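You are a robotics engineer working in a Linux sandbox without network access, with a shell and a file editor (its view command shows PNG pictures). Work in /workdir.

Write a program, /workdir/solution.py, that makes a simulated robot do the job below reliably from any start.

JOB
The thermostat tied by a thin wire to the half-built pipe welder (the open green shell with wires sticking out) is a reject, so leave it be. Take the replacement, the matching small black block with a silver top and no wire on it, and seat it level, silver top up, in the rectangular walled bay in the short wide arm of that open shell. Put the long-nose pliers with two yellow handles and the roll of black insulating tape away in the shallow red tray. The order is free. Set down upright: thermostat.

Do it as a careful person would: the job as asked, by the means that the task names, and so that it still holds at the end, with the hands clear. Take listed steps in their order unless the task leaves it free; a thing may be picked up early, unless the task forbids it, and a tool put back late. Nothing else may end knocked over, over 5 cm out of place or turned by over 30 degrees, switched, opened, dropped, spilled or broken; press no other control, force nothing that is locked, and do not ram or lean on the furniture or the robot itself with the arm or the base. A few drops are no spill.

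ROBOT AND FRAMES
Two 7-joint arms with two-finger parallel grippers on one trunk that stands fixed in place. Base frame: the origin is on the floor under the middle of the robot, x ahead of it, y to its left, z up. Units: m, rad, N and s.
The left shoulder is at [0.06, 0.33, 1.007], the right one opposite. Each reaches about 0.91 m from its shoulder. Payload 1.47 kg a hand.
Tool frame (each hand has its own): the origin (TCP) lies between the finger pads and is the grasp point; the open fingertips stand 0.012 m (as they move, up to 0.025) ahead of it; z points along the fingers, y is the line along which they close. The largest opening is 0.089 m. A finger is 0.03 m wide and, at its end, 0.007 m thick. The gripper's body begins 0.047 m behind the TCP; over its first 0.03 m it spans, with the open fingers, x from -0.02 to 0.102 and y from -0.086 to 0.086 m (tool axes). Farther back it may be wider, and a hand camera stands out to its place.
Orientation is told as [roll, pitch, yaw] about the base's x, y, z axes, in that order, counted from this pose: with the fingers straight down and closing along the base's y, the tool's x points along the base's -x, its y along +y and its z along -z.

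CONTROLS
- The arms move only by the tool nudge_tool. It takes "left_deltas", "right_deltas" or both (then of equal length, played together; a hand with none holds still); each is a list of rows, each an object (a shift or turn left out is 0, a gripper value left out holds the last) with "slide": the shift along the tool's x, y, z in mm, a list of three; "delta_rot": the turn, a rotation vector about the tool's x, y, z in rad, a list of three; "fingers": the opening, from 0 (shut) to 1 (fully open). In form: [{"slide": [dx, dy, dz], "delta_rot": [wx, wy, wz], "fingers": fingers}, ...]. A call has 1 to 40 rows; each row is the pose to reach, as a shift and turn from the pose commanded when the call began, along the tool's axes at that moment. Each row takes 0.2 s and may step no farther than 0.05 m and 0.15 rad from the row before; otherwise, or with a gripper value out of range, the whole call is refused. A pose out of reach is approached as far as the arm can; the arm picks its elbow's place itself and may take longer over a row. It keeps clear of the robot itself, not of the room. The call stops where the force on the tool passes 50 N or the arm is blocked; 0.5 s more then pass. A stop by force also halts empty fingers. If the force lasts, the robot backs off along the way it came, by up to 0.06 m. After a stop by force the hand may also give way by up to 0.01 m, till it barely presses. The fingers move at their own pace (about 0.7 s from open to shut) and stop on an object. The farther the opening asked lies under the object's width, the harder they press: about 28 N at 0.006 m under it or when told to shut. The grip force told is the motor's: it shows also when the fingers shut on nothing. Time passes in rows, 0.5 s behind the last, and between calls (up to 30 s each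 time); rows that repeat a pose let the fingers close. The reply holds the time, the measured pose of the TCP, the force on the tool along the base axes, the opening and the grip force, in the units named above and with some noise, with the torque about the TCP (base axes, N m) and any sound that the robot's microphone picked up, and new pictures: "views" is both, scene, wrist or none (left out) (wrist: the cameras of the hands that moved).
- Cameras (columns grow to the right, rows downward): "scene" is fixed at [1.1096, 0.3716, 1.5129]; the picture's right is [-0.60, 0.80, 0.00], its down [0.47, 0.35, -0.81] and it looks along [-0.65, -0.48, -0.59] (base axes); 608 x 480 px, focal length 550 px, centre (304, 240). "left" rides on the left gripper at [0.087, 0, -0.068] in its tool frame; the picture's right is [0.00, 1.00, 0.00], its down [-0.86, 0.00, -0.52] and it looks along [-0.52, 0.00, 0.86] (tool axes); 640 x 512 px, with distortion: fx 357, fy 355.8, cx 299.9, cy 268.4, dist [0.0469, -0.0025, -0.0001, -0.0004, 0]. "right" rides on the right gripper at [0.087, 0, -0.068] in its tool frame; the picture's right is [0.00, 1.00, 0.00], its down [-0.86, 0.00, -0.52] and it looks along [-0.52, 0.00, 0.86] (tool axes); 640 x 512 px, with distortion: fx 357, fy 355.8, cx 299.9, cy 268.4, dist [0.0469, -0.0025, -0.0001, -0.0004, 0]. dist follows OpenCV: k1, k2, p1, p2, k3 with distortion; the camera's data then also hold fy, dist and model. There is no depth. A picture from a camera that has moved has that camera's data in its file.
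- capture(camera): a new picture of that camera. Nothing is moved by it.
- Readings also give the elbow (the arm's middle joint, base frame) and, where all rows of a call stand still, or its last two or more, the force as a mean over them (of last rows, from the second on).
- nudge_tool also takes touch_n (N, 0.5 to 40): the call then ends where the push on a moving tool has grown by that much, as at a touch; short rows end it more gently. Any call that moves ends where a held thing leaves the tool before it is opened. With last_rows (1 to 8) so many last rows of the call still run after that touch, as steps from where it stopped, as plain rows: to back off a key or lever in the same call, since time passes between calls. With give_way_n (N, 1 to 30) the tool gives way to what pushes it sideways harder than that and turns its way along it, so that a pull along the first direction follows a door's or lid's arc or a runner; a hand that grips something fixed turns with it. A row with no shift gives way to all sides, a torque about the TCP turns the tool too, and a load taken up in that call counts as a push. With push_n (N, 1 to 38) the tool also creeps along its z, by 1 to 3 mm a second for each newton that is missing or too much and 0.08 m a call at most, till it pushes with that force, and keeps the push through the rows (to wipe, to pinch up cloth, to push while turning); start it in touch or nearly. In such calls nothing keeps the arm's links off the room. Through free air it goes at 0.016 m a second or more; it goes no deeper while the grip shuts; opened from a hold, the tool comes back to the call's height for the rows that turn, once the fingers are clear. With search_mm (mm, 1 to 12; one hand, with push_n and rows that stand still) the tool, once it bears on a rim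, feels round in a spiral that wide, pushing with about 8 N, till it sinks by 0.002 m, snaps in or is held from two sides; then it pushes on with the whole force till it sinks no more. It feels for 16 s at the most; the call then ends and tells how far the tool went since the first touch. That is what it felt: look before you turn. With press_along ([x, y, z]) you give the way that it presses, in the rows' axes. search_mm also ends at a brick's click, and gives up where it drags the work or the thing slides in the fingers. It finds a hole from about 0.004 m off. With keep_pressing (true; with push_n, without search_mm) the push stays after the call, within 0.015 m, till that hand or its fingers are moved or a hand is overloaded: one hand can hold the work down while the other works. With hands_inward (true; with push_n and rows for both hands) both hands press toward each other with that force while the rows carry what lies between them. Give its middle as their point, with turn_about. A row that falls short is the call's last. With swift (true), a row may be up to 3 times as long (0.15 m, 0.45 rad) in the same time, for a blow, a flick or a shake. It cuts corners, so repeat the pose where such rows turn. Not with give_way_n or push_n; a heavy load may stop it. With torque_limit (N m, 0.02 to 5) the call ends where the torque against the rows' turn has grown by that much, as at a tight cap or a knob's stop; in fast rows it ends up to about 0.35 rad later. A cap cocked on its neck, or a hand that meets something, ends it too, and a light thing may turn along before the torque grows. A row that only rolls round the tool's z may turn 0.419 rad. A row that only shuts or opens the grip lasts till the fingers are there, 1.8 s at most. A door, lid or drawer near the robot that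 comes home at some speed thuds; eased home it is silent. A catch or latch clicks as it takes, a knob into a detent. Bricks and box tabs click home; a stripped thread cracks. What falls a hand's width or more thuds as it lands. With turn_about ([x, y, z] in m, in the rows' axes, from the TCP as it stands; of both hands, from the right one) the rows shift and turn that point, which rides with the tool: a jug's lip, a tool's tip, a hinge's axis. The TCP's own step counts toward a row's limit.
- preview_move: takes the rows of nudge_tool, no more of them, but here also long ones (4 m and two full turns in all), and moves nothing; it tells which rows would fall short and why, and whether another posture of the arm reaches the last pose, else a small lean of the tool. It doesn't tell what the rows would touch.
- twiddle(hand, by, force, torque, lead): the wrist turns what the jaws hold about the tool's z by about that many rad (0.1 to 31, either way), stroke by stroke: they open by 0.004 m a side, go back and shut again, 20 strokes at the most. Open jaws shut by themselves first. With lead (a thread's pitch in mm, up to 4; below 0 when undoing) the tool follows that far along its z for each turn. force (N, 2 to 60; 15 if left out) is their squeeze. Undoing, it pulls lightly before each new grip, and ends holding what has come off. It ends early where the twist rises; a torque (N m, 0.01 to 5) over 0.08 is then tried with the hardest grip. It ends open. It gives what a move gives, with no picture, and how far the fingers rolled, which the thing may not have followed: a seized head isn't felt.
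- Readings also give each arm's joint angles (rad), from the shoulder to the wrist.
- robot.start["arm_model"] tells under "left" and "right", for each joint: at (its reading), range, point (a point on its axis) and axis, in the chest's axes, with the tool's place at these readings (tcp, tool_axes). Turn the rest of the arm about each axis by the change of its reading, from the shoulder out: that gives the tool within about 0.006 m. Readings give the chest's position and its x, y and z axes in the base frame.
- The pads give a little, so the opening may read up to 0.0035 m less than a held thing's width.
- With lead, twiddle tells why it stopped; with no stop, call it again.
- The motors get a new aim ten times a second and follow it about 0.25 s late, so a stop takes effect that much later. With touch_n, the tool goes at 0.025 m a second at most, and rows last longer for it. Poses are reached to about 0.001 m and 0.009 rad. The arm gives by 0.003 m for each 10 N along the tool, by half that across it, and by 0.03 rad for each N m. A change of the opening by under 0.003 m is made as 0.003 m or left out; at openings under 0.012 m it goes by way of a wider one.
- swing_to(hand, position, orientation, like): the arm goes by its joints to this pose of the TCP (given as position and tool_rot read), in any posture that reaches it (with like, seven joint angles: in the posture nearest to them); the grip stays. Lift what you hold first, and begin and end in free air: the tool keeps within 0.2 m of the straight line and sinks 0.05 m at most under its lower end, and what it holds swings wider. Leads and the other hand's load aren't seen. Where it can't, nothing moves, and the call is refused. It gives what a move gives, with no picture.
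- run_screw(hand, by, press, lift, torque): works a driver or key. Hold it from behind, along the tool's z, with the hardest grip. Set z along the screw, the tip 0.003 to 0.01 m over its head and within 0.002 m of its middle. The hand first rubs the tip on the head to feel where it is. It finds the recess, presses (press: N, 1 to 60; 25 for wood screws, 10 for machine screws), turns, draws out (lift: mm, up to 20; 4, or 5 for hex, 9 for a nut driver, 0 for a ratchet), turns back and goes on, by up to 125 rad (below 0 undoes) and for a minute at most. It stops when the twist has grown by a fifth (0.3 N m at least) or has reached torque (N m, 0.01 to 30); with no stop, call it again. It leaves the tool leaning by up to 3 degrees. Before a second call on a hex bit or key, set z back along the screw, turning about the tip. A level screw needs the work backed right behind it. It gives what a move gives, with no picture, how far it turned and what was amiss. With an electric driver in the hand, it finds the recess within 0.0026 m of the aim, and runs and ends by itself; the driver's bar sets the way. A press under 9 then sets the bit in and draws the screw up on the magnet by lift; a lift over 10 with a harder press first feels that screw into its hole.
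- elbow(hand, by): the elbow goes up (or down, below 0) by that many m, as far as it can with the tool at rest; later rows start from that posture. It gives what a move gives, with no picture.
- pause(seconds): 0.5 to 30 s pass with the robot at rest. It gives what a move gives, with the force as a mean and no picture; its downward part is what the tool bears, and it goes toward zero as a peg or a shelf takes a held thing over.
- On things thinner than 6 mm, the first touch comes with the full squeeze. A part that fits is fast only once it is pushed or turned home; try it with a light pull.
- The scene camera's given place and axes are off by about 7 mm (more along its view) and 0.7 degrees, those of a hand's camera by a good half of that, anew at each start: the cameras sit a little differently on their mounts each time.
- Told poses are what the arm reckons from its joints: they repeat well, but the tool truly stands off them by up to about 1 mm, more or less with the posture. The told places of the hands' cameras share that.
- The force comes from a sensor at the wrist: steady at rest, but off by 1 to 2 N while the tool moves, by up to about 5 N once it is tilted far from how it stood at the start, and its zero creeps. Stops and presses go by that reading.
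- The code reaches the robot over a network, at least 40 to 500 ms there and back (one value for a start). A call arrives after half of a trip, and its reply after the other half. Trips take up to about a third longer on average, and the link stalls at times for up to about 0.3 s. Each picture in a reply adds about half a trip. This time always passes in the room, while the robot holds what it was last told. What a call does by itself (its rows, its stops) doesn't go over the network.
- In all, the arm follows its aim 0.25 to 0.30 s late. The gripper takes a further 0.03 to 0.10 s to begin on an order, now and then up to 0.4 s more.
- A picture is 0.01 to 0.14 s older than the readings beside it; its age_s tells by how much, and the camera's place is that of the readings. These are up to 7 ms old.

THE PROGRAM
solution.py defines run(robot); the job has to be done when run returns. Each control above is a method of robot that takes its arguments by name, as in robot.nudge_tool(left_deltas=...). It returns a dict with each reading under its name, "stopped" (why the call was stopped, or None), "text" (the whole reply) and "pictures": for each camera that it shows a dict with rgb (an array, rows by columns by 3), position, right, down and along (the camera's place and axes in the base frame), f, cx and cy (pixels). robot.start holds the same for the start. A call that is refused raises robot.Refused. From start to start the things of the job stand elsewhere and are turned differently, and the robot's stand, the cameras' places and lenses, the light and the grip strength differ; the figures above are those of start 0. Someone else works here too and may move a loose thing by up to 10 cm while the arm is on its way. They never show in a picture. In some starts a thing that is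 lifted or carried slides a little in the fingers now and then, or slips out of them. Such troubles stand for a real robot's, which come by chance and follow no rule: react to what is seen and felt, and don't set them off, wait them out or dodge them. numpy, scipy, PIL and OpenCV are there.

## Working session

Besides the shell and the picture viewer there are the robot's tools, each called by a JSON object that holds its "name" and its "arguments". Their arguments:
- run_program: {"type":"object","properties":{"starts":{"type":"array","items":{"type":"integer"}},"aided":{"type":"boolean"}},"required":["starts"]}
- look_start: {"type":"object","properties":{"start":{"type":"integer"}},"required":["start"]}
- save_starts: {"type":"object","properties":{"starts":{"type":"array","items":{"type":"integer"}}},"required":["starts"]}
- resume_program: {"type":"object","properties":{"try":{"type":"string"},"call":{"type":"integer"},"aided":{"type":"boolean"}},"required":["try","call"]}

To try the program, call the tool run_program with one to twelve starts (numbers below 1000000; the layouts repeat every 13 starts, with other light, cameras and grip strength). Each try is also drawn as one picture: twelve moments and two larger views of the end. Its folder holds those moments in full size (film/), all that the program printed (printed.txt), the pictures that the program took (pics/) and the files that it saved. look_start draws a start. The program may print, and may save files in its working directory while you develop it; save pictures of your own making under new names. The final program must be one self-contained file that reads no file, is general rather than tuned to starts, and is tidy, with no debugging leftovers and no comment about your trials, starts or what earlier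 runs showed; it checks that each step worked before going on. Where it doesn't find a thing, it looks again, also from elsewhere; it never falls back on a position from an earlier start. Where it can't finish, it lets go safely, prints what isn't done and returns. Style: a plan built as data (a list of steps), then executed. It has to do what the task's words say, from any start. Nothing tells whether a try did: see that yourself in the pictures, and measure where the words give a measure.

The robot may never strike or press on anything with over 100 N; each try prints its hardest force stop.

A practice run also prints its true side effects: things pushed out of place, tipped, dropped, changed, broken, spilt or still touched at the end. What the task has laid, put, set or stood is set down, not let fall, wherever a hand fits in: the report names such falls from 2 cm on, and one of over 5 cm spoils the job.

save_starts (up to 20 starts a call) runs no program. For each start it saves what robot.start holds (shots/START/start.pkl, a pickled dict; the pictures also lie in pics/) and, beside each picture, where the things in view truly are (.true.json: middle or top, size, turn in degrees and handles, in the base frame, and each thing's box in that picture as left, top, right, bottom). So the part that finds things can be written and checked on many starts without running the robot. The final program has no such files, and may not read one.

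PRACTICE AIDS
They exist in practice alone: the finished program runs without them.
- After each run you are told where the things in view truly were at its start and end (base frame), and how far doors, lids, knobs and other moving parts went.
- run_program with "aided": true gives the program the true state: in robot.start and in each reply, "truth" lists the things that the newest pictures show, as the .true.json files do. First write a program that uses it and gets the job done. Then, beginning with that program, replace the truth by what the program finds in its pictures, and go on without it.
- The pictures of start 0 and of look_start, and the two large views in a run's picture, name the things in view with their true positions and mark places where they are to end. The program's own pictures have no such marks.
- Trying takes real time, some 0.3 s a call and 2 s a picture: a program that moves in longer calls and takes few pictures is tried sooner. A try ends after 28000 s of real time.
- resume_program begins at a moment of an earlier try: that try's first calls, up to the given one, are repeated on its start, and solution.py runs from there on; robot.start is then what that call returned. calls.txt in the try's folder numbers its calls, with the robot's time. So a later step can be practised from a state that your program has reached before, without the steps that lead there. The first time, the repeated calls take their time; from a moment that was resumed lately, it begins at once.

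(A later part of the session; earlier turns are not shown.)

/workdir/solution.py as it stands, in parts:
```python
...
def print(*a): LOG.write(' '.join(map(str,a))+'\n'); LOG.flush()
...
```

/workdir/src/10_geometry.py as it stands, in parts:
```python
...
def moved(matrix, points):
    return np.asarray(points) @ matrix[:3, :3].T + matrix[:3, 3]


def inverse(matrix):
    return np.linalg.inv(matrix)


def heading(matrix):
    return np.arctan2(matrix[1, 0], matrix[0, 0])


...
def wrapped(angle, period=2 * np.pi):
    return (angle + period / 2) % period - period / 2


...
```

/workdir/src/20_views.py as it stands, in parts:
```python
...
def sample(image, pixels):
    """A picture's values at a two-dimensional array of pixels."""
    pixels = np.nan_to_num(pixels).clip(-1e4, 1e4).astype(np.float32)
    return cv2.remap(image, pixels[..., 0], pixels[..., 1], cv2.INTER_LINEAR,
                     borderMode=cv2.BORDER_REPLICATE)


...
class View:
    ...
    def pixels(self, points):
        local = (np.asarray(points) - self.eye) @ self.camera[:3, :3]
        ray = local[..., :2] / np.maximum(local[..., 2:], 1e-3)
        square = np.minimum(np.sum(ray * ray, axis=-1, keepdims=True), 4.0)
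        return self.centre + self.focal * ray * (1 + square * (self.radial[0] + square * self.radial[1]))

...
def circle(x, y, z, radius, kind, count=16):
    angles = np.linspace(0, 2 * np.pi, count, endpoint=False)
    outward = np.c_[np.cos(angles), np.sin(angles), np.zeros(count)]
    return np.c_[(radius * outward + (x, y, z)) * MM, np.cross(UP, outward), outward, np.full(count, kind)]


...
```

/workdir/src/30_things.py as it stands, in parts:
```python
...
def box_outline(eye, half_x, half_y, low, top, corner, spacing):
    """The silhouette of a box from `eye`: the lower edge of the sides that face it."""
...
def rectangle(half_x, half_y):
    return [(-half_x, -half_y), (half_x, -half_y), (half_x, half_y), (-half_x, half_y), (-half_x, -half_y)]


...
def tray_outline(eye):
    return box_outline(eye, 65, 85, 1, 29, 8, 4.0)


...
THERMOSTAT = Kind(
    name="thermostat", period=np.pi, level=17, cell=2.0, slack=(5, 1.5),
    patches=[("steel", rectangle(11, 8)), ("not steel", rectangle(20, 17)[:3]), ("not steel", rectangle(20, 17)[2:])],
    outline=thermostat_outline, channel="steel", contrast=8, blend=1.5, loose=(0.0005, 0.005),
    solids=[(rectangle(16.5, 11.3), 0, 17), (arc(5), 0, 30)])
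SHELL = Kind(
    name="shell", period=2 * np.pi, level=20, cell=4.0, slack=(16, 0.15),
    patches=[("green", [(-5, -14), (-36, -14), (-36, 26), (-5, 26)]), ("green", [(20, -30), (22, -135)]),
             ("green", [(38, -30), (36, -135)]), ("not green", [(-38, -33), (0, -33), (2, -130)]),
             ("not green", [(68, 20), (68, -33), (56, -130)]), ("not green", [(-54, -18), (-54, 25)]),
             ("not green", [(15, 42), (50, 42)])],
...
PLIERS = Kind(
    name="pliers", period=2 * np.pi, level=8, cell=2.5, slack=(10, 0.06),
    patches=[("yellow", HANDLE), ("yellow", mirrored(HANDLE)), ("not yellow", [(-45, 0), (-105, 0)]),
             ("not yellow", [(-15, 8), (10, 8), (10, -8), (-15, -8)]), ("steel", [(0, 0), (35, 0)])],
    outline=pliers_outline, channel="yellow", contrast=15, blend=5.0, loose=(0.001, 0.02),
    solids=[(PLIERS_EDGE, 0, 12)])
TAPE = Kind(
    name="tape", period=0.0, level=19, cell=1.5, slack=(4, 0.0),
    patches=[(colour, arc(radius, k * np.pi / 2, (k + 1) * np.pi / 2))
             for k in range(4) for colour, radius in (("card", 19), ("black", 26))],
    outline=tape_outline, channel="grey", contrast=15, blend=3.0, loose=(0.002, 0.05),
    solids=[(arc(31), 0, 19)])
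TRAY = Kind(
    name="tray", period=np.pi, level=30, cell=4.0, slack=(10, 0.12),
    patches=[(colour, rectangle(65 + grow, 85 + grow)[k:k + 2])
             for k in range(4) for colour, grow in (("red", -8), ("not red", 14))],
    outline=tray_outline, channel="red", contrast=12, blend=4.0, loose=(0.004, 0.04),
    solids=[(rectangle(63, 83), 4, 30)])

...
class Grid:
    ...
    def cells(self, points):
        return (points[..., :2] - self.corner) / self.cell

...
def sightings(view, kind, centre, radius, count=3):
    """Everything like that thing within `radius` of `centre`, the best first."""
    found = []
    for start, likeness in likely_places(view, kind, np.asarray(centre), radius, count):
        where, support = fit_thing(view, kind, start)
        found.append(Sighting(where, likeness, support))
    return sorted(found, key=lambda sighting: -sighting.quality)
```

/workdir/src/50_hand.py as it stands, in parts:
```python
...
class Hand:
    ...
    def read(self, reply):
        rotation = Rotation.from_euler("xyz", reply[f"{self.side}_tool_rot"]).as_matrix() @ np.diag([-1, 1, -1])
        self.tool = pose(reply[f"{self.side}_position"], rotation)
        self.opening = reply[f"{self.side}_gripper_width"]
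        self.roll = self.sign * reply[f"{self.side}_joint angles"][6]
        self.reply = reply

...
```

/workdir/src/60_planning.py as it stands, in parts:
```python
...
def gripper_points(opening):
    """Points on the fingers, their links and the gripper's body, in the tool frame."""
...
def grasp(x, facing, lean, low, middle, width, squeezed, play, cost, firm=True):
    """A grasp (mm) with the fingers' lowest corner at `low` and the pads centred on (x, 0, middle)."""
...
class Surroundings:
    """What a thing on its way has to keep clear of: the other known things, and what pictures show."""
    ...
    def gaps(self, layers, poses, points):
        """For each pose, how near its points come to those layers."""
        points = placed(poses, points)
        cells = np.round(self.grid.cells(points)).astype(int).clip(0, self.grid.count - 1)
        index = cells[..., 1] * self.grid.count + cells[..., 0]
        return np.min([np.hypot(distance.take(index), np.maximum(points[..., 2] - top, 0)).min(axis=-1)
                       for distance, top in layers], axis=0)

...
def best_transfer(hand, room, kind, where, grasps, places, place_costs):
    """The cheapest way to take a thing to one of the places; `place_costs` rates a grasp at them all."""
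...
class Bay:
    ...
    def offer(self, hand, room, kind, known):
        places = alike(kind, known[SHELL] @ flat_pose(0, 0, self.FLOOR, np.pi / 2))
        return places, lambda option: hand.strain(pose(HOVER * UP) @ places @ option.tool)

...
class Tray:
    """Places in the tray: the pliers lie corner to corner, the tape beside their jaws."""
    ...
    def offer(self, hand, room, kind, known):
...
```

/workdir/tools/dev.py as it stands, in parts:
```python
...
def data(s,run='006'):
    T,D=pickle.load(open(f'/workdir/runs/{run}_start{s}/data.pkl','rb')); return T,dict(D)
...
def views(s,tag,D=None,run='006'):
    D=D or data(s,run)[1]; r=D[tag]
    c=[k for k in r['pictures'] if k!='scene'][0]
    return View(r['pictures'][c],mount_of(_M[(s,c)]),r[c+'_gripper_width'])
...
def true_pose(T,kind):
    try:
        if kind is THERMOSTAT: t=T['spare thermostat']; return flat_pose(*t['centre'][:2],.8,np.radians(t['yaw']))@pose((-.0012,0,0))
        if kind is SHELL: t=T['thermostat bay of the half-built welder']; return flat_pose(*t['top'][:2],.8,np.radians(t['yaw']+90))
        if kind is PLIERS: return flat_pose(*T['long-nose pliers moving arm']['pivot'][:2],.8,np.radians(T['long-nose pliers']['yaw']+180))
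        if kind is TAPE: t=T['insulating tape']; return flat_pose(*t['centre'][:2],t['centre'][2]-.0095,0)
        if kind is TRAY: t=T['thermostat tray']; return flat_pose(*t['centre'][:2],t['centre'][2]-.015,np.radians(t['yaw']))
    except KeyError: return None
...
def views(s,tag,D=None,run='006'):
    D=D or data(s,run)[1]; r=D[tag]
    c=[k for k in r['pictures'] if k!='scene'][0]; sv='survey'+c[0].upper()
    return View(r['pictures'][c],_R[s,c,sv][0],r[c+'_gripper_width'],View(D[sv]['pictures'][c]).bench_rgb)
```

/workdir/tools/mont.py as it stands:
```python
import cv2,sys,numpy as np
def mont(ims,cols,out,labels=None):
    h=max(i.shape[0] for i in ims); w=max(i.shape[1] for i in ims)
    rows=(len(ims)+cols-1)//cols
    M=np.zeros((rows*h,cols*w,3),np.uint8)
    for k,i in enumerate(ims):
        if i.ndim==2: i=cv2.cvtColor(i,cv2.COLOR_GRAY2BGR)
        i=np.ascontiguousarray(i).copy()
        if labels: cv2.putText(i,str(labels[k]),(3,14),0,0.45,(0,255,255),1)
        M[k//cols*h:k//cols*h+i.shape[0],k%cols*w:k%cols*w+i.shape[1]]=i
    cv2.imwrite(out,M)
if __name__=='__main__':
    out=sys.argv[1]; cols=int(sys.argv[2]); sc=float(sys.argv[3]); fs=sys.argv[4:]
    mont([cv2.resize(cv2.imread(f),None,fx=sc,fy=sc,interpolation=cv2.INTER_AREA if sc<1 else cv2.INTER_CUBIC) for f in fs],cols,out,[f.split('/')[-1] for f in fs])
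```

```bash
cd /workdir; cat src/50_hand.py src/60_planning.py; cat tools/dev.py
```

```text
# ---------------------------------------------------------------- moving a hand

FINGERS_DOWN = np.diag([1.0, -1.0, -1.0])
WRIST_BACK, WRIST_OFFSET, LONGEST_STRETCH = 0.247, 0.076, 0.638
SAFE_HEIGHT = BENCH + 0.11                  # an empty hand travels with its TCP this high or higher
SIGHT = np.array([-np.sin(0.3), 0, np.cos(0.3)])        # a ray of the hand camera well clear of the fingers


def tool_rotation(facing, lean=0.0):
    """Fingers down with the camera on the `facing` side, then swung toward that side by `lean`."""
    return turn(facing * UP) @ FINGERS_DOWN @ turn((0, lean, 0))


def facing_and_lean(rotation):
    """Splits a tool's turn into the side its camera is on and a tilt about a level axis."""
    axis = np.cross(-UP, rotation[:, 2])
    lean = unit(axis) * np.arctan2(np.linalg.norm(axis), -rotation[2, 2])
    return heading(turn(-lean) @ rotation), lean


class Hand:
    def __init__(self, robot, side):
        self.robot, self.side, self.sign = robot, side, 1 if side == "left" else -1
        self.shoulder = np.array([0.06, 0.33 * self.sign, 1.007])
        self.rest = pose((0.40, 0.45 * self.sign, 1.08), tool_rotation(0.0))
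        self.mount, self.mount_support, self.bench_rgb = np.eye(4), 0.0, None
        self.read(robot.start)

    def read(self, reply):
        rotation = Rotation.from_euler("xyz", reply[f"{self.side}_tool_rot"]).as_matrix() @ np.diag([-1, 1, -1])
        self.tool = pose(reply[f"{self.side}_position"], rotation)
        self.opening = reply[f"{self.side}_gripper_width"]
        self.roll = self.sign * reply[f"{self.side}_joint angles"][6]
        self.reply = reply

    def azimuth(self, point):
        return np.arctan2(point[1] - self.shoulder[1], point[0] - self.shoulder[0])

    def strain(self, tools):
        """The cost of reaching these tool poses: infinite past the arm's length or the wrist's stop."""
        back = np.einsum("...ji,...j->...i", tools[..., :3, :3], self.shoulder - tools[..., :3, 3])
        stretch = np.hypot(back[..., 2] + WRIST_BACK, np.hypot(back[..., 0], back[..., 1]) - WRIST_OFFSET)
        roll = np.abs(np.arctan2(back[..., 1], -back[..., 0]))
        cost = 2 * ramp(stretch, 0.60, LONGEST_STRETCH) + 0.1 * roll ** 2
        return np.where((stretch < LONGEST_STRETCH) & (roll < 2.35), cost, np.inf)

    def between(self, start, goal, shares, roll=0.0):
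        """Poses on the way from start to goal, turning the way round that the wrist allows."""
        ends = []
        for tool, near in ((start, roll), (goal, 0.0)):
            facing, lean = facing_and_lean(tool[:3, :3])
            middle = self.azimuth(tool[:3, 3]) + near
            ends.append(np.r_[tool[:3, 3], middle + wrapped(facing - middle), lean])
        return np.array([pose(point[:3], turn(point[4:]) @ tool_rotation(point[3]))
                         for point in ends[0] + np.outer(shares, ends[1] - ends[0])])

    def rows(self, start, goal, pace, roll):
        """Poses of evenly spaced rows, at most `pace` apart and turning no faster than fits that."""
        probe = self.between(start, goal, (0, 0.01), roll)
        step = inverse(probe[0]) @ probe[1]
        angle = Rotation.from_matrix(step[:3, :3]).magnitude()
        count = int(100 * max(np.linalg.norm(step[:3, 3]) / pace, angle / min(0.13, 0.02 + 4 * pace))) + 1
        return list(self.between(start, goal, np.arange(1, count + 1) / count, roll))

    def move(self, *goals, pace=0.04, opening=None, touch=None, picture=False):
        """Go through the goals in straight lines. With `touch` (N), gives whether it met something."""
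        path = self.rows(self.tool, goals[0], pace, self.roll)
        for start, goal in zip(goals, goals[1:]):
            path += self.rows(start, goal, pace, 0.0)
        path += path[-1:] if picture else []
        for first in range(0, len(path), 40):
            steps = inverse(self.tool) @ np.array(path[first:first + 40])
            rows = [{"slide": (step[:3, 3] / MM).tolist(),
                     "delta_rot": Rotation.from_matrix(step[:3, :3]).as_rotvec().tolist()} for step in steps]
            if opening is not None:
                rows[0]["fingers"] = min(opening / FULL_OPENING, 1.0)
            options = {"touch_n": touch} if touch else {}
            if picture and first + 40 >= len(path):
                options["views"] = "wrist"
            self.read(self.robot.nudge_tool(**{f"{self.side}_deltas": rows}, **options))
            if self.reply["stopped"]:
                if touch and "force" in self.reply["stopped"]:
                    return True
                raise Trouble(f"the {self.side} arm {self.reply['stopped']}")
        if np.linalg.norm(self.tool[:3, 3] - goals[-1][:3, 3]) > 0.006:
            raise Trouble(f"the {self.side} arm did not get there")
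        return False

    def grip(self, opening):
        rows = [{"fingers": min(opening / FULL_OPENING, 1.0)}]
        self.read(self.robot.nudge_tool(**{f"{self.side}_deltas": rows}))

    def raised(self, tool):
        return shifted(tool, max(0.0, SAFE_HEIGHT - tool[2, 3]) * UP)

    def travel(self, goal, **options):
        """Take the empty hand up, across and down to a pose."""
        over = goal.copy()
        over[2, 3] = max(goal[2, 3], min(SAFE_HEIGHT, self.tool[2, 3]))
        goals = [over, goal] if over[2, 3] > goal[2, 3] else [goal]
        if self.tool[2, 3] < SAFE_HEIGHT - 0.03:
            self.move(shifted(self.tool, (SAFE_HEIGHT - 0.025 - self.tool[2, 3]) * UP), pace=0.015)
        self.move(*goals, **options)

    def view(self):
        """What the hand's camera shows now; the fingers in it tell where the camera sits."""
        picture = self.reply["pictures"].get(self.side) or self.robot.capture(camera=self.side)["pictures"][self.side]
        if self.mount_support < 0.75:
            mount, support = camera_mount(picture, self.opening)
            if support > max(0.55, self.mount_support):
                self.mount, self.mount_support = mount, support
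        view = View(picture, self.mount, self.opening, self.bench_rgb)
        self.bench_rgb = view.bench_rgb
        return view

    def look(self, target, distance, swing=0.0, lean=0.28):
        """Look at a point from about that far, as steeply from above as the arm allows."""
        for farther, more in ((farther, more) for farther in (0, 0.08, 0.2) for more in np.arange(0, 0.6, 0.06)):
            rotation = tool_rotation(self.azimuth(target) + swing, lean + more)
            tool = pose(target - rotation @ (CAMERA_ON_TOOL[:3, 3] + (distance + farther) * SIGHT), rotation)
            if self.strain(tool) < 1.0:
                self.travel(tool, opening=0.036, picture=True)
                return self.view()
        raise Trouble(f"the {self.side} hand cannot look that far")


# ---------------------------------------------------------------- choosing grasps and places

HOVER = 0.05                                # a grasp or place must be in reach this much higher, too
SMALLEST_GAP, EASY_GAP = 0.0012, 0.008
RELEASE = 0.005                             # how much wider than a thing the fingers open to leave it


def gripper_points(opening):
    """Points on the fingers, their links and the gripper's body, in the tool frame."""
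    tip, half = fingertip(opening) / MM, opening / 2 / MM
    points = [(x, half + y, tip - z) for x in (-16, -8, 0, 8, 16) for y, z in ((0, 0), (7, 0), (14, 9), (14, 24))]
    points += [(x, half + y, tip - z) for x in (-14, 14) for y, z in ((14, 40), (28, 55), (44, 73))]
    points += [(-20, 0, -47), (-20, 45, -47), (102, 20, -47)]
    return np.vstack([points, np.multiply(points, (1, -1, 1))]) * MM


def placed(poses, points):
    """The points as they lie at each of the poses."""
    return points @ np.swapaxes(poses[..., :3, :3], -1, -2) + poses[..., None, :3, 3]


def tightness(gaps):
    return np.where(gaps < SMALLEST_GAP, np.inf, 10 * ramp(gaps, EASY_GAP, 0) ** 2)


@dataclass(eq=False)
class Grasp:
    tool: np.ndarray        # the tool's pose in the thing's frame
    width: float            # of the thing there
    squeezed: float         # the opening while it is held
    opening: float          # the opening to come down with
    cost: float
    firm: bool = True       # else only good for drawing the thing along the bench


def grasp(x, facing, lean, low, middle, width, squeezed, play, cost, firm=True):
    """A grasp (mm) with the fingers' lowest corner at `low` and the pads centred on (x, 0, middle)."""
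    sine, cosine, rise = abs(np.sin(lean)), np.cos(lean), middle - low
    rear = -16 * cosine - rise * sine / cosine
    front = min(-16 * cosine + rise * cosine / max(sine, 1e-6), 16 * cosine - (rise - 32 * sine) * sine / cosine)
    tips = ((x, 0, low + 16 * sine) - np.sign(lean) * (rear + front) / 2 * bearing(facing)) * MM
    rotation = tool_rotation(facing, lean)
    return Grasp(pose(tips - fingertip(squeezed * MM) * rotation[:, 2], rotation), width * MM, squeezed * MM,
                 (width + 2 * play) * MM, cost + 5 * lean ** 2 + 4 / play, firm)


GRASPS = {
    THERMOSTAT: [grasp(0, 0, 0, low, 15.5, 22.8, 22.8, play, cost)
                 for low, cost in ((11, 0), (13.5, 4)) for play in (3, 7)],
    TAPE: [grasp(0, 0, lean, low, (low + 19) / 2, 62, 62, play, cost)
           for lean in np.arange(0, 1.0, 0.11) for low, cost in ((3, 0), (8.5, 0.5)) for play in (3.5, 8)],
    PLIERS: [grasp(x, facing, lean, 1.5, 6, 48, 32, play, cost + 8 * lean ** 2)
             for x, cost in ((-62, 0), (-72, 0.5), (-52, 0.5), (-82, 2)) for facing in (0, np.pi)
             for lean in (-0.12, 0, 0.12, 0.24, 0.36, 0.48) for play in (3, 7)]
    + [grasp(x, facing, lean, 1.5, 5, 18.5, 18.5, play, 2, firm=False)
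       for x in (-2, 4) for facing in (0, np.pi) for lean in (-0.12, 0, 0.15, 0.3) for play in (2.5, 5)]}
BODIES = {kind: np.c_[spaced(edge, 48), np.zeros(48)] * MM for kind, edge in (
    (THERMOSTAT, rectangle(16.5, 11.3)), (TAPE, arc(31)),
    (PLIERS, PLIERS_SIDE[:-2] + [(60, 7), (60, -7)] + mirrored(PLIERS_SIDE[:-2])[::-1] + PLIERS_SIDE[:1]))}


def alike(kind, where):
    """All poses in which the thing lies just as it does at `where`."""
    yaws = np.arange(0, 2 * np.pi - 1e-6, kind.period or np.pi / 12)
    return where[..., None, :, :] @ np.array([flat_pose(0, 0, 0, yaw) for yaw in yaws])


class Surroundings:
    """What a thing on its way has to keep clear of: the other known things, and what pictures show."""

    def __init__(self, known, kind, views):
        self.grid, self.solids = Grid(known[kind][:3, 3], 0.45, MM), []
        own, shell = self.grid.blank(), self.grid.blank()
        for other, where in known.items():
            for polyline, width, height in other.solids:
                top = shifted(where, height * MM * where[:3, 2])
                mask = np.maximum(self.grid.drawn(where, polyline, width), self.grid.drawn(top, polyline, width))
                if other is kind:
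                    own += mask
                else:
                    self.solids.append(self.layer(mask, moved(top, flat(polyline))[:, 2].max()))
                    shell += mask * (other is SHELL)
        free, clutter, welders = (self.grid.blank() for _ in range(3))
        for view in views:
            pixels = view.pixels(self.grid.points(BENCH + 0.004))
            clear = sample(view.clear, pixels) > 0.99
            bare = sample(np.maximum(view.colour("bench"), view.colour("red")), pixels) > 0.4
            free, clutter = np.where(clear, bare, free), np.where(clear, ~bare, clutter)
            pixels = view.pixels(self.grid.points(BENCH + 0.03))
            welders = np.where(sample(view.clear, pixels) > 0.99, sample(view.colour("green"), pixels), welders)
        own = grown(own, 7) > 0
        welders = grown(1 - grown(1 - welders * (grown(shell, 20) == 0), 10), 10)
        self.solids.append(self.layer(welders, BENCH + 0.045))
        self.clutter = [self.layer(grown(1 - grown(1 - clutter * ~own, 1), 1), BENCH + 0.007)]
        self.unknown = [self.layer(grown(1 - grown(free + own, 2), 2), BENCH)]

    @staticmethod
    def layer(mask, top):
        return cv2.distanceTransform((mask < 0.5).astype(np.uint8), cv2.DIST_L2, 5) * MM, top

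    def gaps(self, layers, poses, points):
        """For each pose, how near its points come to those layers."""
        points = placed(poses, points)
        cells = np.round(self.grid.cells(points)).astype(int).clip(0, self.grid.count - 1)
        index = cells[..., 1] * self.grid.count + cells[..., 0]
        return np.min([np.hypot(distance.take(index), np.maximum(points[..., 2] - top, 0)).min(axis=-1)
                       for distance, top in layers], axis=0)

    def cost(self, poses, points):
        return tightness(self.gaps(self.solids, poses, points)) + 2 * ramp(self.gaps(self.clutter, poses, points), 0.003, 0)

    def hand_cost(self, hand, tools, opening):
        """The cost of having the tool at each of these poses."""
        costs = hand.strain(pose(HOVER * UP) @ tools)
        fine = np.isfinite(costs)
        costs[fine] += self.cost(tools[fine], gripper_points(opening))
        return costs


def flat(polyline):
    return np.c_[polyline, np.zeros(len(polyline))] * MM


def grown(mask, cells):
    return cv2.dilate(mask.astype(np.float32), np.ones((2 * cells + 1,) * 2, np.uint8))


@dataclass(eq=False)
class Transfer:
    hand: Hand
    grasp: Grasp
    start: np.ndarray       # the thing's pose before
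    place: np.ndarray       # and after
    cost: float


def best_transfer(hand, room, kind, where, grasps, places, place_costs):
    """The cheapest way to take a thing to one of the places; `place_costs` rates a grasp at them all."""
    starts, best = alike(kind, where), None
    picks = [(option.cost + room.hand_cost(hand, starts @ option.tool, option.opening), option) for option in grasps]
    for costs, option in sorted(picks, key=lambda pick: pick[0].min()):
        if costs.min() >= (best.cost if best else np.inf):
            break
        totals = costs.min() + place_costs(option)
        if len(places) and totals.min() < (best.cost if best else np.inf):
            best = Transfer(hand, option, starts[costs.argmin()], places[totals.argmin()], totals.min())
    return best


class Bay:
    """The thermostat's place in the shell."""
    kind = SHELL
    FLOOR = 0.002

    def offer(self, hand, room, kind, known):
        places = alike(kind, known[SHELL] @ flat_pose(0, 0, self.FLOOR, np.pi / 2))
        return places, lambda option: hand.strain(pose(HOVER * UP) @ places @ option.tool)

    def way_in(self, place, known):
        """Come down beside the wire that crosses the bay and push it aside, just over the ribs."""
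        beside = known[SHELL][:3, :3] @ (-0.018, 0, 0)
        return [shifted(place, beside + 0.0115 * UP), shifted(place, 0.0115 * UP)]

    def holds(self, kind, known):
        inside = inverse(known[SHELL]) @ known[kind]
        return bool(np.all(np.abs(inside[:3, 3] - (0, 0, self.FLOOR)) < (0.0035, 0.005, 0.003))
                    and tilt(inside) < 0.07 and abs(wrapped(heading(inside) - np.pi / 2, np.pi)) < 0.2)


class Tray:
    """Places in the tray: the pliers lie corner to corner, the tape beside their jaws."""
    kind = TRAY
    FLOOR, INSIDE = 0.002, (0.063, 0.083)

    def places(self, room, kind, known):
        if kind is PLIERS:
            yaws = [quarter + side * angle for quarter in (np.pi / 2, -np.pi / 2) for side in (1, -1)
                    for angle in np.radians(np.arange(25, 38, 2))]
            middle, spans, step = pose((0.025, 0, 0)), (0.021, 0.006, 0), 0.0015
        else:
            yaws, middle, spans, step = [0.0], np.eye(4), (0.028, 0.048, 0), 0.002
        places = poses_around(known[TRAY] @ pose(self.FLOOR * UP), spans, step, np.outer(yaws, UP)) @ middle
        inside = np.abs(placed(inverse(known[TRAY]) @ places, BODIES[kind])[..., :2]) < self.INSIDE
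        places = places[inside.all(axis=(1, 2))]
        costs = room.cost(places, BODIES[kind])
        return places[np.isfinite(costs)], costs[np.isfinite(costs)]

    def crowding(self, hand, room, tapes, known):
        """The cost of laying the pliers down afterwards, with the tape at each of these poses."""
        places, costs = self.places(room, PLIERS, known)
        usual = [option for option in GRASPS[PLIERS][:24:2]]
        costs = costs + np.min([option.cost + room.hand_cost(hand, places @ option.tool, option.width + RELEASE)
                                for option in usual], axis=0)
        fingers = flat(spaced(rectangle(16, 41), 24) + (-62, 0))
        best = np.full(len(tapes), np.inf)
        for place, cost in zip(places[np.isfinite(costs)], costs[np.isfinite(costs)]):
            taken = moved(place, np.vstack([BODIES[PLIERS], fingers]))
            gaps = np.linalg.norm(tapes[:, None, :2, 3] - taken[:, :2], axis=-1).min(axis=1) - 0.031
            best = np.minimum(best, cost + tightness(gaps))
        return best

    def offer(self, hand, room, kind, known):
        places, costs = self.places(room, kind, known)
        if kind is TAPE and not self.contains(PLIERS, known):
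            costs = costs + np.minimum(self.crowding(hand, room, places, known), 40)
        order = np.argsort(costs)[:600]
        places = alike(kind, places[order])
        costs = np.repeat(costs[order], places.shape[1])
        places = places.reshape(-1, 4, 4)
        return places, lambda option: costs + room.hand_cost(hand, places @ option.tool, option.width + RELEASE)

    def way_in(self, place, known):
        return [shifted(place, 0.012 * UP)]

    def contains(self, kind, known):
        if kind not in known:
            return False
        points = moved(inverse(known[TRAY]) @ known[kind], flat(kind.solids[0][0]))
        return bool(np.all(np.abs(points[:, :2]) < np.add(self.INSIDE, 0.002)) and points[:, 2].max() < 0.02)

    holds = contains
import sys,glob,pickle,json,numpy as np,cv2
sys.path.insert(0,'/workdir/tools')
from mont import mont
np.set_printoptions(precision=2,suppress=True,linewidth=170)
for f in sorted(glob.glob('/workdir/src/*.py')): exec(compile(open(f).read(),f,'exec'))
def data(s,run='006'):
    T,D=pickle.load(open(f'/workdir/runs/{run}_start{s}/data.pkl','rb')); return T,dict(D)
def shot(s): return pickle.load(open(f'/workdir/shots/{s}/start.pkl','rb'))
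def draw(view,outline,where,sc=3,pad=25,gamma=1.0,size=None,color=(255,0,255)):
    px=view.pixels(moved(where,outline[:,:3])); lo=px.min(0)-pad; hi=px.max(0)+pad
    if size: c=(lo+hi)/2; lo=c-np.array(size)/2/sc; hi=c+np.array(size)/2/sc
    M=np.array([[sc,0,-lo[0]*sc],[0,sc,-lo[1]*sc]],float)
    im=cv2.warpAffine((255*(view.rgb[:,:,::-1]/255)**gamma).astype(np.uint8),M,tuple(np.round((hi-lo)*sc).astype(int).tolist()),flags=cv2.INTER_CUBIC)
    for u in (px-lo)*sc: cv2.circle(im,(int(u[0]*8),int(u[1]*8)),8,color,-1,cv2.LINE_AA,3)
    return im
def vec(M): return np.r_[M[:3,3]*1000,Rotation.from_matrix(M[:3,:3]).as_rotvec()*1000]
_g,_M=pickle.load(open('/workdir/view/fing.pkl','rb'))
def mount_of(M): 
    C=CAMERA_ON_TOOL
    return inverse(C)@inverse(nudged(np.eye(4),np.array(M)*MM))@C
def views(s,tag,D=None,run='006'):
    D=D or data(s,run)[1]; r=D[tag]
    c=[k for k in r['pictures'] if k!='scene'][0]
    return View(r['pictures'][c],mount_of(_M[(s,c)]),r[c+'_gripper_width'])
def truth(r,name):
    for t in r['truth']:
        if t['name']==name: return t
def orth(view,where,z,lo,hi,res=0.2):
    a=np.arange(lo[0],hi[0],res); b=np.arange(lo[1],hi[1],res); A,B=np.meshgrid(a,b)
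    return sample(view.rgb,view.pixels(moved(where,np.stack([A,B,np.full(A.shape,z)],-1)*MM)))[::-1,:,::-1]
def ticks(im,lo,hi,res=0.2,step=10,dots=True):
    im=np.ascontiguousarray(im.clip(0,255).astype(np.uint8)); H=im.shape[0]
    for a in range(int(np.ceil(lo[0]/step))*step,int(hi[0]),step):
        c=int(round((a-lo[0])/res)); cv2.putText(im,str(a),(c-8,12),0,0.35,(0,255,255),1)
        for b in range(int(np.ceil(lo[1]/step))*step,int(hi[1]),step):
            r=H-1-int(round((b-lo[1])/res)); cv2.putText(im,str(b),(0,r+4),0,0.35,(0,255,255),1)
            if dots: cv2.circle(im,(c,r),1,(255,0,255),-1)
    return im
def true_pose(T,kind):
    try:
        if kind is THERMOSTAT: t=T['spare thermostat']; return flat_pose(*t['centre'][:2],.8,np.radians(t['yaw']))@pose((-.0012,0,0))
        if kind is SHELL: t=T['thermostat bay of the half-built welder']; return flat_pose(*t['top'][:2],.8,np.radians(t['yaw']+90))
        if kind is PLIERS: return flat_pose(*T['long-nose pliers moving arm']['pivot'][:2],.8,np.radians(T['long-nose pliers']['yaw']+180))
        if kind is TAPE: t=T['insulating tape']; return flat_pose(*t['centre'][:2],t['centre'][2]-.0095,0)
        if kind is TRAY: t=T['thermostat tray']; return flat_pose(*t['centre'][:2],t['centre'][2]-.015,np.radians(t['yaw']))
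    except KeyError: return None
def err(p,t,kind):
    d=(p[:3,3]-t[:3,3])*1000
    return np.r_[d,np.degrees(wrapped(heading(p)-heading(t),kind.period)) if kind.period else 0]
_R=pickle.load(open('/workdir/view/mounts.pkl','rb'))
def views(s,tag,D=None,run='006'):
    D=D or data(s,run)[1]; r=D[tag]
    c=[k for k in r['pictures'] if k!='scene'][0]; sv='survey'+c[0].upper()
    return View(r['pictures'][c],_R[s,c,sv][0],r[c+'_gripper_width'],View(D[sv]['pictures'][c]).bench_rgb)
```

View /workdir/start0/pics/000_scene.png

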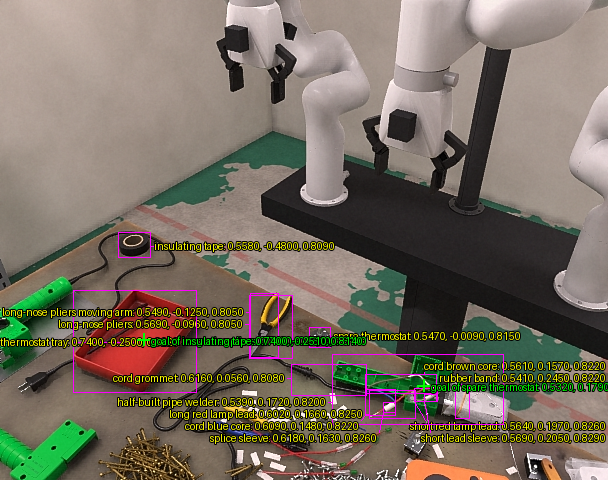

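```bash
cd /workdir; cat solution.py | head -120; cat tools/t1.py; ls view | head -100; ls runs/005_start0 runs/005_start0/pics | head -90
```

```text
import sys; sys.path.insert(0,'/workdir/tools')
import numpy as np, pickle, json
exec(open('/workdir/tools/motion.py').read())
LOG=open('log.txt','w')
def print(*a): LOG.write(' '.join(map(str,a))+'\n'); LOG.flush()
def stretch(side,p,R):
    d=SH[side]-(p-0.247*R[:,2]); ax=d@R[:,2]
    return np.hypot(ax,np.sqrt(d@d-ax*ax)-0.076)
def run(robot):
    T={t['name']:t for t in robot.start['truth']}
    L=Arm(robot,'left'); A=Arm(robot,'right')
    D=[]
    def keep(tag,r):
        for t in r['truth']: T[t['name']]=t
        D.append((tag,{k:v for k,v in r.items() if k!='text'}))
    keep('start',robot.start)
    def look(H,tag,target,dist,dh=0.0,leans=(0.26,0.4,0.55,0.7,0.85),**k):
        target=np.array(target); h=H.az(target)+dh*H.sg
        for t in leans:
            R=tool_R(h+np.pi,t,h); a=np.radians(17)
            p=target-R@(np.array([0.087,0,-0.068])+dist*np.array([-np.sin(a),0,np.cos(a)]))
            if stretch(H.side,p,R)<0.63: break
        else: return
        keep(tag,H.go(p,R,views='wrist',**k))
    look(A,'surveyR',[0.72,-0.28,0.8],0.42,leans=(0.45,0.55),grip=0.4)
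    look(L,'surveyL',[0.66,0.10,0.8],0.42,leans=(0.45,0.55),grip=0.4)
    A.go([0.40,-0.45,1.08],tool_R(-3.0))
    bay=np.array(T['thermostat bay of the half-built welder']['top']); th=np.array(T['spare thermostat']['centre'])
    look(L,'shell',bay+[0,0,0.015],0.2,-0.6)
    keep('shell_hover',L.go(bay+[0,0,0.10],tool_R(np.radians(107)),views='wrist'))
    look(L,'reject',bay+[0.095,0.05,0.015],0.18)
    look(L,'thermostat',th,0.18,-0.5)
    keep('thermostat_hover',L.go(th+[0,0,0.06],tool_R(np.radians(T['spare thermostat']['yaw']%180+(0 if T['spare thermostat']['yaw']%180>45 else 180))),views='wrist',grip=0.5))
    L.go(th+[-0.03,0.03,0.15]);L.go([0.40,0.45,1.08],tool_R(3.0))
    look(A,'pliers',T['long-nose pliers']['centre'],0.24,-0.4,grip=0.7)
    look(A,'tray',T['thermostat tray']['centre'],0.27)
    look(A,'tape',T['insulating tape']['centre'],0.22,grip=0.9)
    pickle.dump((T,D),open('data.pkl','wb'))
from dev import *
import time
K={'th':(THERMOSTAT,('surveyL','thermostat','thermostat_hover','pliers')),'sh':(SHELL,('surveyL','shell','shell_hover')),'pl':(PLIERS,('surveyR','pliers')),'ta':(TAPE,('surveyR','tape','tray')),'tr':(TRAY,('surveyR','tray'))}
kind,tags=K[sys.argv[1]]; ims=[];lab=[]
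for tag in tags:
    E=[]; t0=time.time()
    for s in range(1,13):
        T,D=data(s)
        if tag not in D: continue
        v=views(s,tag,D); v.bench_rgb=views(s,'surveyL' if 'left' in D[tag]['pictures'] else 'surveyR',D).bench_rgb
        T.update({t['name']:t for t in D['start']['truth']}); T.update({t['name']:t for t in D[tag]['truth']}); t=true_pose(T,kind)
        if not v.shows(t[:3,3])[0]: continue
        F=sightings(v,kind,(0.75,0.1 if tag=='surveyL' else -0.25),0.35,8 if kind is THERMOSTAT else 3) if 'survey' in tag else sightings(v,kind,t[:3,3]+(.01,.007,0),0.12)
        good=[f for f in F if apart(f.pose,t)<.015]; bad=[f for f in F if apart(f.pose,t)>=.015]
        print(tag,s,'GOOD' if good else 'MISS',*['%.2f %.2f %s'%(f.likeness,f.support,err(f.pose,t,kind).round(1)) for f in good],'| bad',*['%.2f %.2f (%.2f %.2f)'%(f.likeness,f.support,*f.pose[:2,3]) for f in bad[:3]])
        if good: E.append(err(good[0].pose,t,kind))
        p=good[0].pose if good else t
        ims.append(draw(v,kind.outline(moved(inverse(p),v.eye)/MM),p,sc={'th':6,'sh':2.2,'pl':2,'ta':3.5,'tr':1.1}[sys.argv[1]]/v.scale(p[:3,3]),size=(260,260),color=(255,0,255) if good else (0,0,255))); lab.append(f'{s} {tag}')
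    print('==',tag,np.mean(E,0),np.std(E,0),'%.1fs'%(time.time()-t0))
mont(ims,7,'view/a.png',lab)
a.png
b.png
c.png
d0.npy
d0r.npy
fing.pkl
g0.png
g1.png
g2.png
g3.png
mounts.pkl
runs/005_start0:
calls.txt
film
film.png
log.txt
pics
printed.txt
solution.py

runs/005_start0/pics:
000_left.json
000_left.png
000_right.json
000_right.png
000_scene.json
000_scene.png
006_right.json
006_right.png
010_right.json
010_right.png
015_right.json
015_right.png
021_right.json
021_right.png
025_right.json
025_right.png
030_right.json
030_right.png
035_right.json
035_right.png
040_right.json
040_right.png
045_right.json
045_right.png
050_right.json
050_right.png
054_right.json
054_right.png
059_right.json
059_right.png
064_right.json
064_right.png
069_right.json
069_right.png
074_right.json
074_right.png
076_right.json
076_right.png
079_right.json
079_right.png
082_right.json
082_right.png
084_right.json
084_right.png
087_right.json
087_right.png
089_right.json
089_right.png
092_right.json
092_right.png
094_right.json
094_right.png
```

```bash
cd /workdir; cat > tools/lay.py <<'E'
from dev import *
ims=[];lab=[]
for s in range(1,13):
    T,D=data(s)
    g=np.mgrid[1.0:0.45:-0.002,0.45:-0.65:-0.002]
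    P=np.stack([g[0],g[1],np.full(g[0].shape,0.805)],-1)
    out=np.zeros(P.shape,np.float32)
    for tag in ('surveyL','surveyR'):
        v=views(s,tag,D); px=v.pixels(P); c=sample(v.clear,px)>0.99
        if tag=='surveyR': c&=(P[...,1]<-0.05)|(out.sum(-1)==0)
        out[c]=sample(v.rgb,px)[c]
    ims.append(out[:,:,::-1].clip(0,255).astype(np.uint8)); lab.append(str(s))
mont(ims,3,'view/a.png',lab)
E
python tools/lay.py
```

```text
(no output)
```

View /workdir/view/a.png

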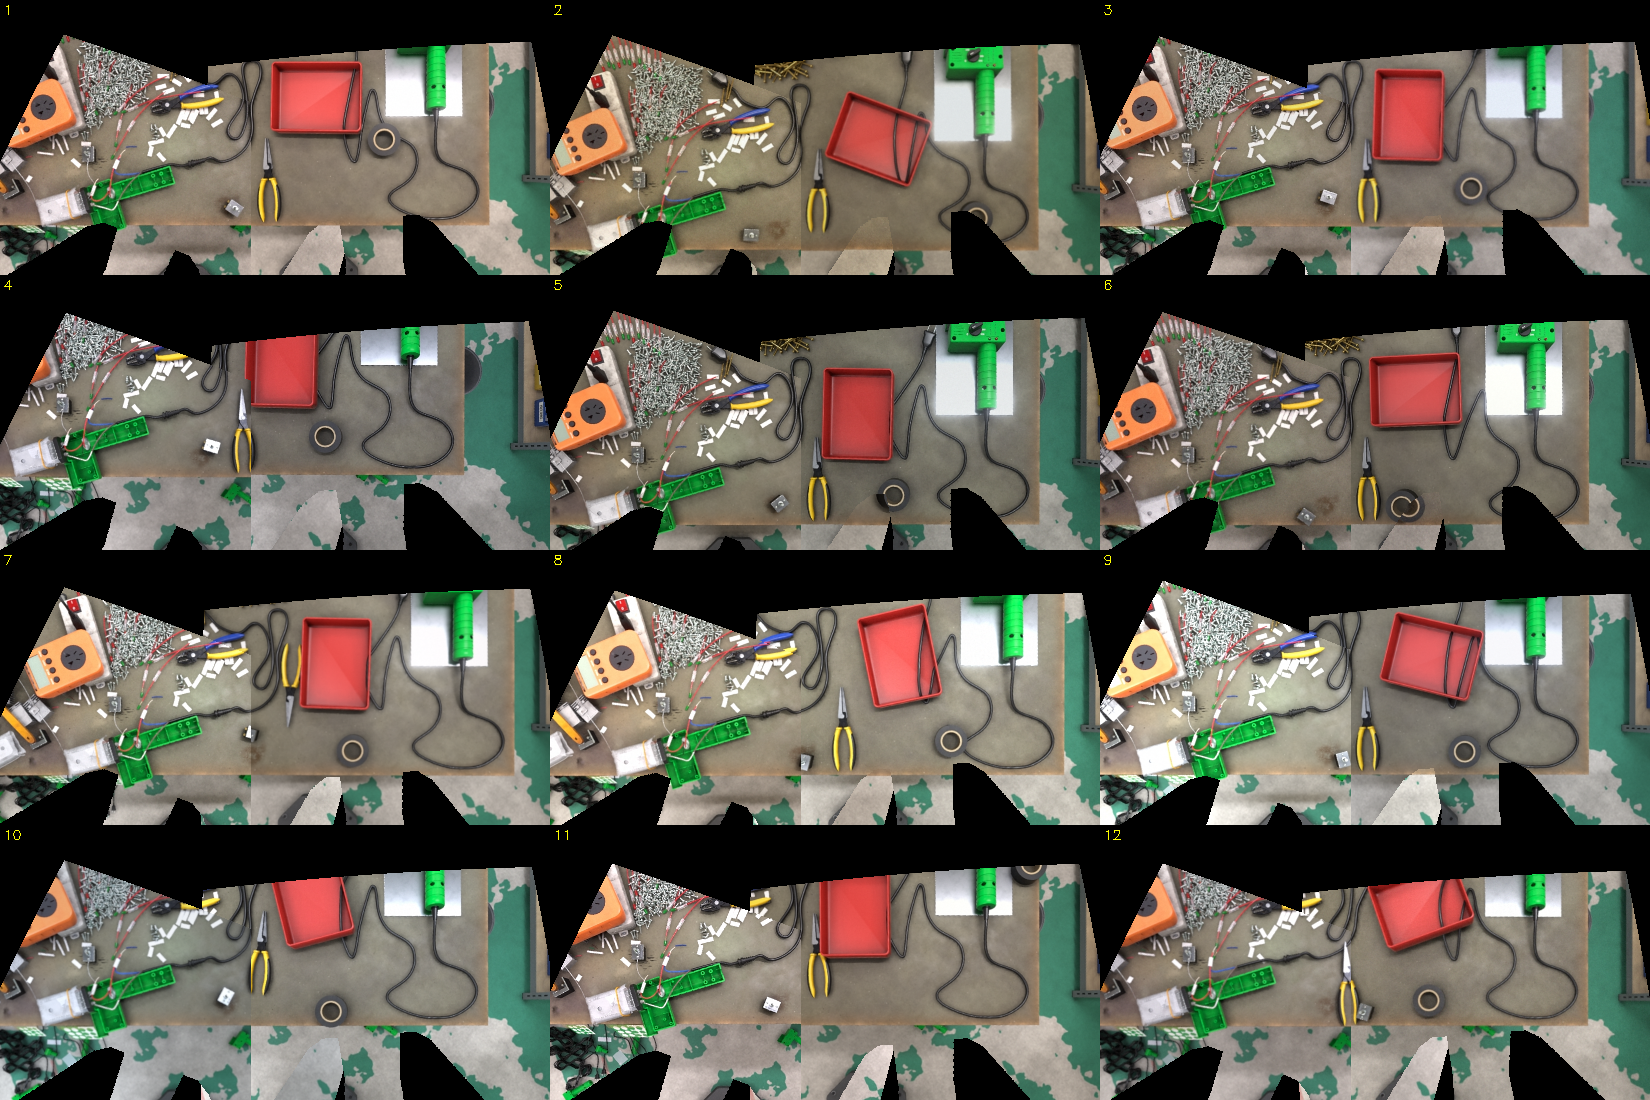

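```bash
cd /workdir; python - <<'E'
import re
p='src/30_things.py'; s=open(p).read()
s=s.replace("box_outline(eye, 65, 85, 1, 29, 8, 4.0)","box_outline(eye, 65.8, 85.9, 1, 29, 8, 4.0)")
s=s.replace("blend=3.0, loose=(0.002, 0.05)","blend=3.0, loose=(0.001, 0.05)")
s=s.replace("solids=[(rectangle(63, 83), 4, 30)])","solids=[(rectangle(63.8, 83.9)[k:k + 2], 4, 30) for k in range(4)])")
open(p,'w').write(s)
E
cat > tools/p1.py <<'E'
from dev import *
import time
class Fake:
    def __init__(s,st): s.start=st
def seen(s):
    T,D=data(s); T={**T,**{t['name']:t for t in D['start']['truth']}}
    known={}
    for kind,tag in ((THERMOSTAT,'thermostat'),(SHELL,'shell'),(PLIERS,'pliers'),(TAPE,'tape'),(TRAY,'tray')):
        TT={**T,**{t['name']:t for t in D[tag]['truth']}}
        t=true_pose(TT,kind); v=views(s,tag,D)
        F=sightings(v,kind,t[:3,3],0.05)
        known[kind]=F[0].pose if F else t
    return known,D
def show(room,known,tr,kind,half=0.25):
    g=room.grid; im=np.full((g.count,g.count,3),255,np.uint8)
    im[room.unknown[0][0]==0]=(230,230,200)
    im[room.clutter[0][0]==0]=(170,170,170)
    for d,top in room.solids: im[d==0]=(0,0,160)
    def dots(P,c):
        for u in g.cells(P): cv2.circle(im,(int(u[0]),int(u[1])),1,c,-1)
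    dots(moved(known[kind],BODIES[kind]),(0,160,0))
    if tr:
        dots(moved(tr.place,BODIES[kind]),(0,160,0))
        for w,o in ((tr.start,tr.grasp.opening),(tr.place,tr.grasp.width+RELEASE)):
            P=moved(w@tr.grasp.tool,gripper_points(o)); dots(P[P[:,2]<BENCH+0.035],(255,0,0))
    mid=(known[kind][:3,3]+(tr.place[:3,3] if tr else known[kind][:3,3]))/2; c=g.cells(mid).astype(int); h=int(half*1000)
    im=im[max(c[1]-h,0):c[1]+h,max(c[0]-h,0):c[0]+h]
    return np.ascontiguousarray(im.transpose(1,0,2)[::-1,::-1])
if __name__=='__main__':
    ims=[];lab=[]
    for s in map(int,sys.argv[1:] or range(1,13)):
        known,D=seen(s); robot=Fake(D['start']); L,R=Hand(robot,'left'),Hand(robot,'right')
        for kind,dest,hand,tags in ((THERMOSTAT,Bay(),L,('surveyL','shell','thermostat')),(TAPE,Tray(),R,('surveyR','tray','tape')),(PLIERS,Tray(),R,('surveyR','tray','pliers'))):
            t0=time.time()
            room=Surroundings(known,kind,[views(s,t,D) for t in tags]); t1=time.time()
            places,costs=dest.offer(hand,room,kind,known); t2=time.time()
            tr=best_transfer(hand,room,kind,known[kind],[g for g in GRASPS[kind] if g.firm],places,costs); t3=time.time()
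            msg='NONE'
            if tr:
                a,b=tr.start@tr.grasp.tool,tr.place@tr.grasp.tool
                ins=inverse(known[dest.kind])@tr.place
                msg='cost %.1f grasp x %.0f z %.0f open %.0f lean %.0f pickgap %.1f placegap %.1f bodygap %.1f turn %.0f at (%.0f %.0f)'%(tr.cost,tr.grasp.tool[0,3]*1e3,tr.grasp.tool[2,3]*1e3,tr.grasp.opening*1e3,np.degrees(np.arccos(-a[2,2])),1e3*room.gaps(room.solids,a,gripper_points(tr.grasp.opening)),1e3*room.gaps(room.solids,b,gripper_points(tr.grasp.width+RELEASE)),1e3*room.gaps(room.solids,tr.place,BODIES[kind]),np.degrees(wrapped(heading(tr.place)-heading(tr.start))),*(ins[:2,3]*1e3))
            print(s,kind.name,len(places),msg,'%.1f %.1f %.1f'%(t1-t0,t2-t1,t3-t2))
            if kind is not THERMOSTAT: ims.append(show(room,known,tr,kind,0.19)); lab.append(f'{s} {kind.name}')
            if tr: known[kind]=tr.place
    mont(ims,6,'view/a.png',lab)
E
python tools/p1.py
```

```text
1 thermostat 2 cost 0.9 grasp x 0 z 36 open 37 lean 0 pickgap 21.1 placegap 0.0 bodygap 0.0 turn -129 at (0 0) 2.2 0.0 0.0
1 tape 14400 cost 21.9 grasp x 1 z 34 open 78 lean 26 pickgap 11.0 placegap 2.0 bodygap 9.0 turn -61 at (-22 34) 1.5 0.8 4.4
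1 pliers 23 cost 8.8 grasp x -71 z 29 open 62 lean 15 pickgap 81.6 placegap 7.7 bodygap 3.0 turn 58 at (24 23) 2.4 0.1 0.0
2 thermostat 2 cost 0.8 grasp x 0 z 36 open 37 lean 0 pickgap 32.2 placegap 0.0 bodygap 0.0 turn 20 at (0 -0) 1.9 0.0 0.0
2 tape 14400 cost 14.7 grasp x 2 z 33 open 78 lean 19 pickgap 85.5 placegap 3.0 bodygap 12.4 turn -50 at (18 -38) 1.4 2.9 7.4
2 pliers 43 cost 6.9 grasp x -62 z 26 open 62 lean 1 pickgap 40.7 placegap 7.8 bodygap 2.8 turn 42 at (-24 -23) 2.5 0.1 0.2
3 thermostat 2 cost 0.9 grasp x 0 z 36 open 37 lean 0 pickgap 43.7 placegap 0.0 bodygap 0.0 turn 35 at (-0 -0) 1.8 0.0 0.0
3 tape 14400 cost 14.1 grasp x -1 z 28 open 78 lean 26 pickgap 43.4 placegap 4.0 bodygap 7.0 turn -17 at (-10 -44) 1.1 2.1 6.4
3 pliers 6 cost 6.4 grasp x -65 z 28 open 62 lean 8 pickgap 53.5 placegap 14.0 bodygap 2.0 turn 23 at (26 -22) 1.7 0.1 0.0
4 thermostat 2 cost 1.2 grasp x 0 z 36 open 37 lean 0 pickgap 24.8 placegap 0.0 bodygap 0.0 turn 33 at (0 0) 1.4 0.0 0.0
4 tape 14400 cost 17.7 grasp x -5 z 34 open 78 lean 50 pickgap 48.1 placegap 4.8 bodygap 9.0 turn -47 at (-14 -42) 1.4 1.6 2.3
4 pliers 35 cost 6.5 grasp x -61 z 30 open 62 lean 21 pickgap 52.2 placegap 8.2 bodygap 3.0 turn 25 at (24 -22) 2.3 0.1 0.1
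5 thermostat 2 cost 0.7 grasp x 0 z 36 open 37 lean 0 pickgap 28.3 placegap 0.0 bodygap 0.0 turn -22 at (0 0) 1.6 0.0 0.0
5 tape 14400 cost 13.2 grasp x -3 z 26 open 78 lean 12 pickgap 57.0 placegap 4.0 bodygap 7.0 turn -16 at (-10 -44) 1.3 2.3 7.0
5 pliers 10 cost 6.2 grasp x -62 z 26 open 62 lean 1 pickgap 42.3 placegap 17.0 bodygap 2.0 turn 22 at (27 -24) 1.9 0.1 0.0
6 thermostat 2 cost 0.9 grasp x 0 z 36 open 37 lean 0 pickgap 59.3 placegap 0.0 bodygap 0.0 turn -128 at (0 0) 1.9 0.0 0.0
6 tape 14400 cost 17.9 grasp x -5 z 34 open 78 lean 50 pickgap 10.4 placegap 3.0 bodygap 7.0 turn -58 at (24 -36) 1.4 1.8 6.0
6 pliers 71 NONE 2.1 0.1 0.0
7 thermostat 2 cost 2.2 grasp x 0 z 36 open 37 lean 0 pickgap 47.6 placegap 0.0 bodygap 0.0 turn 32 at (0 -0) 1.4 0.0 0.0
7 tape 14400 cost 14.2 grasp x -1 z 28 open 78 lean 26 pickgap 46.8 placegap 4.0 bodygap 5.0 turn -17 at (-10 -46) 1.4 2.2 5.6
7 pliers 15 NONE 1.8 0.0 0.0
8 thermostat 2 cost 0.7 grasp x 0 z 36 open 37 lean 0 pickgap 21.0 placegap 0.0 bodygap 0.0 turn -60 at (-0 0) 1.6 0.0 0.0
8 tape 14400 cost 16.5 grasp x -6 z 33 open 78 lean 57 pickgap 65.3 placegap 5.0 bodygap 8.6 turn -19 at (-14 -42) 1.4 1.7 4.8
8 pliers 22 cost 5.9 grasp x -65 z 28 open 62 lean 9 pickgap 64.3 placegap 13.6 bodygap 2.8 turn 36 at (25 -24) 2.0 0.1 0.1
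9 thermostat 2 cost 0.9 grasp x 0 z 36 open 37 lean 0 pickgap 7.2 placegap 0.0 bodygap 0.0 turn -88 at (0 0) 1.3 0.0 0.0
9 tape 14400 cost 17.9 grasp x -6 z 33 open 78 lean 57 pickgap 84.5 placegap 5.0 bodygap 11.8 turn -59 at (-18 38) 1.3 0.8 4.6
9 pliers 27 NONE 1.9 0.1 0.0
10 thermostat 2 cost 1.6 grasp x 0 z 36 open 37 lean 0 pickgap 22.0 placegap 0.0 bodygap 0.0 turn -45 at (0 0) 1.5 0.0 0.0
10 tape 14400 cost 19.6 grasp x -6 z 33 open 78 lean 57 pickgap 90.4 placegap 5.0 bodygap 9.4 turn -31 at (-14 -42) 1.4 1.3 2.5
10 pliers 23 cost 8.5 grasp x -71 z 30 open 62 lean 22 pickgap 41.7 placegap 10.2 bodygap 2.8 turn 47 at (25 -24) 2.0 0.1 0.1
11 thermostat 2 cost 0.9 grasp x 0 z 36 open 37 lean 0 pickgap 55.1 placegap 0.0 bodygap 0.0 turn 39 at (0 0) 1.3 0.0 0.0
11 tape 14400 cost 18.4 grasp x -6 z 33 open 78 lean 58 pickgap 10.4 placegap 5.0 bodygap 9.0 turn -45 at (-14 -42) 1.5 1.7 0.9
11 pliers 36 cost 6.6 grasp x -71 z 29 open 62 lean 15 pickgap 17.0 placegap 10.0 bodygap 3.0 turn 23 at (25 -24) 1.8 0.1 0.0
12 thermostat 2 NONE 1.3 0.0 0.0
12 tape 14400 cost 42.0 grasp x -1 z 29 open 78 lean 32 pickgap 58.4 placegap 14.7 bodygap 12.0 turn -10 at (-16 2) 1.3 0.1 2.4
12 pliers 0 NONE 2.0 0.1 0.0
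```

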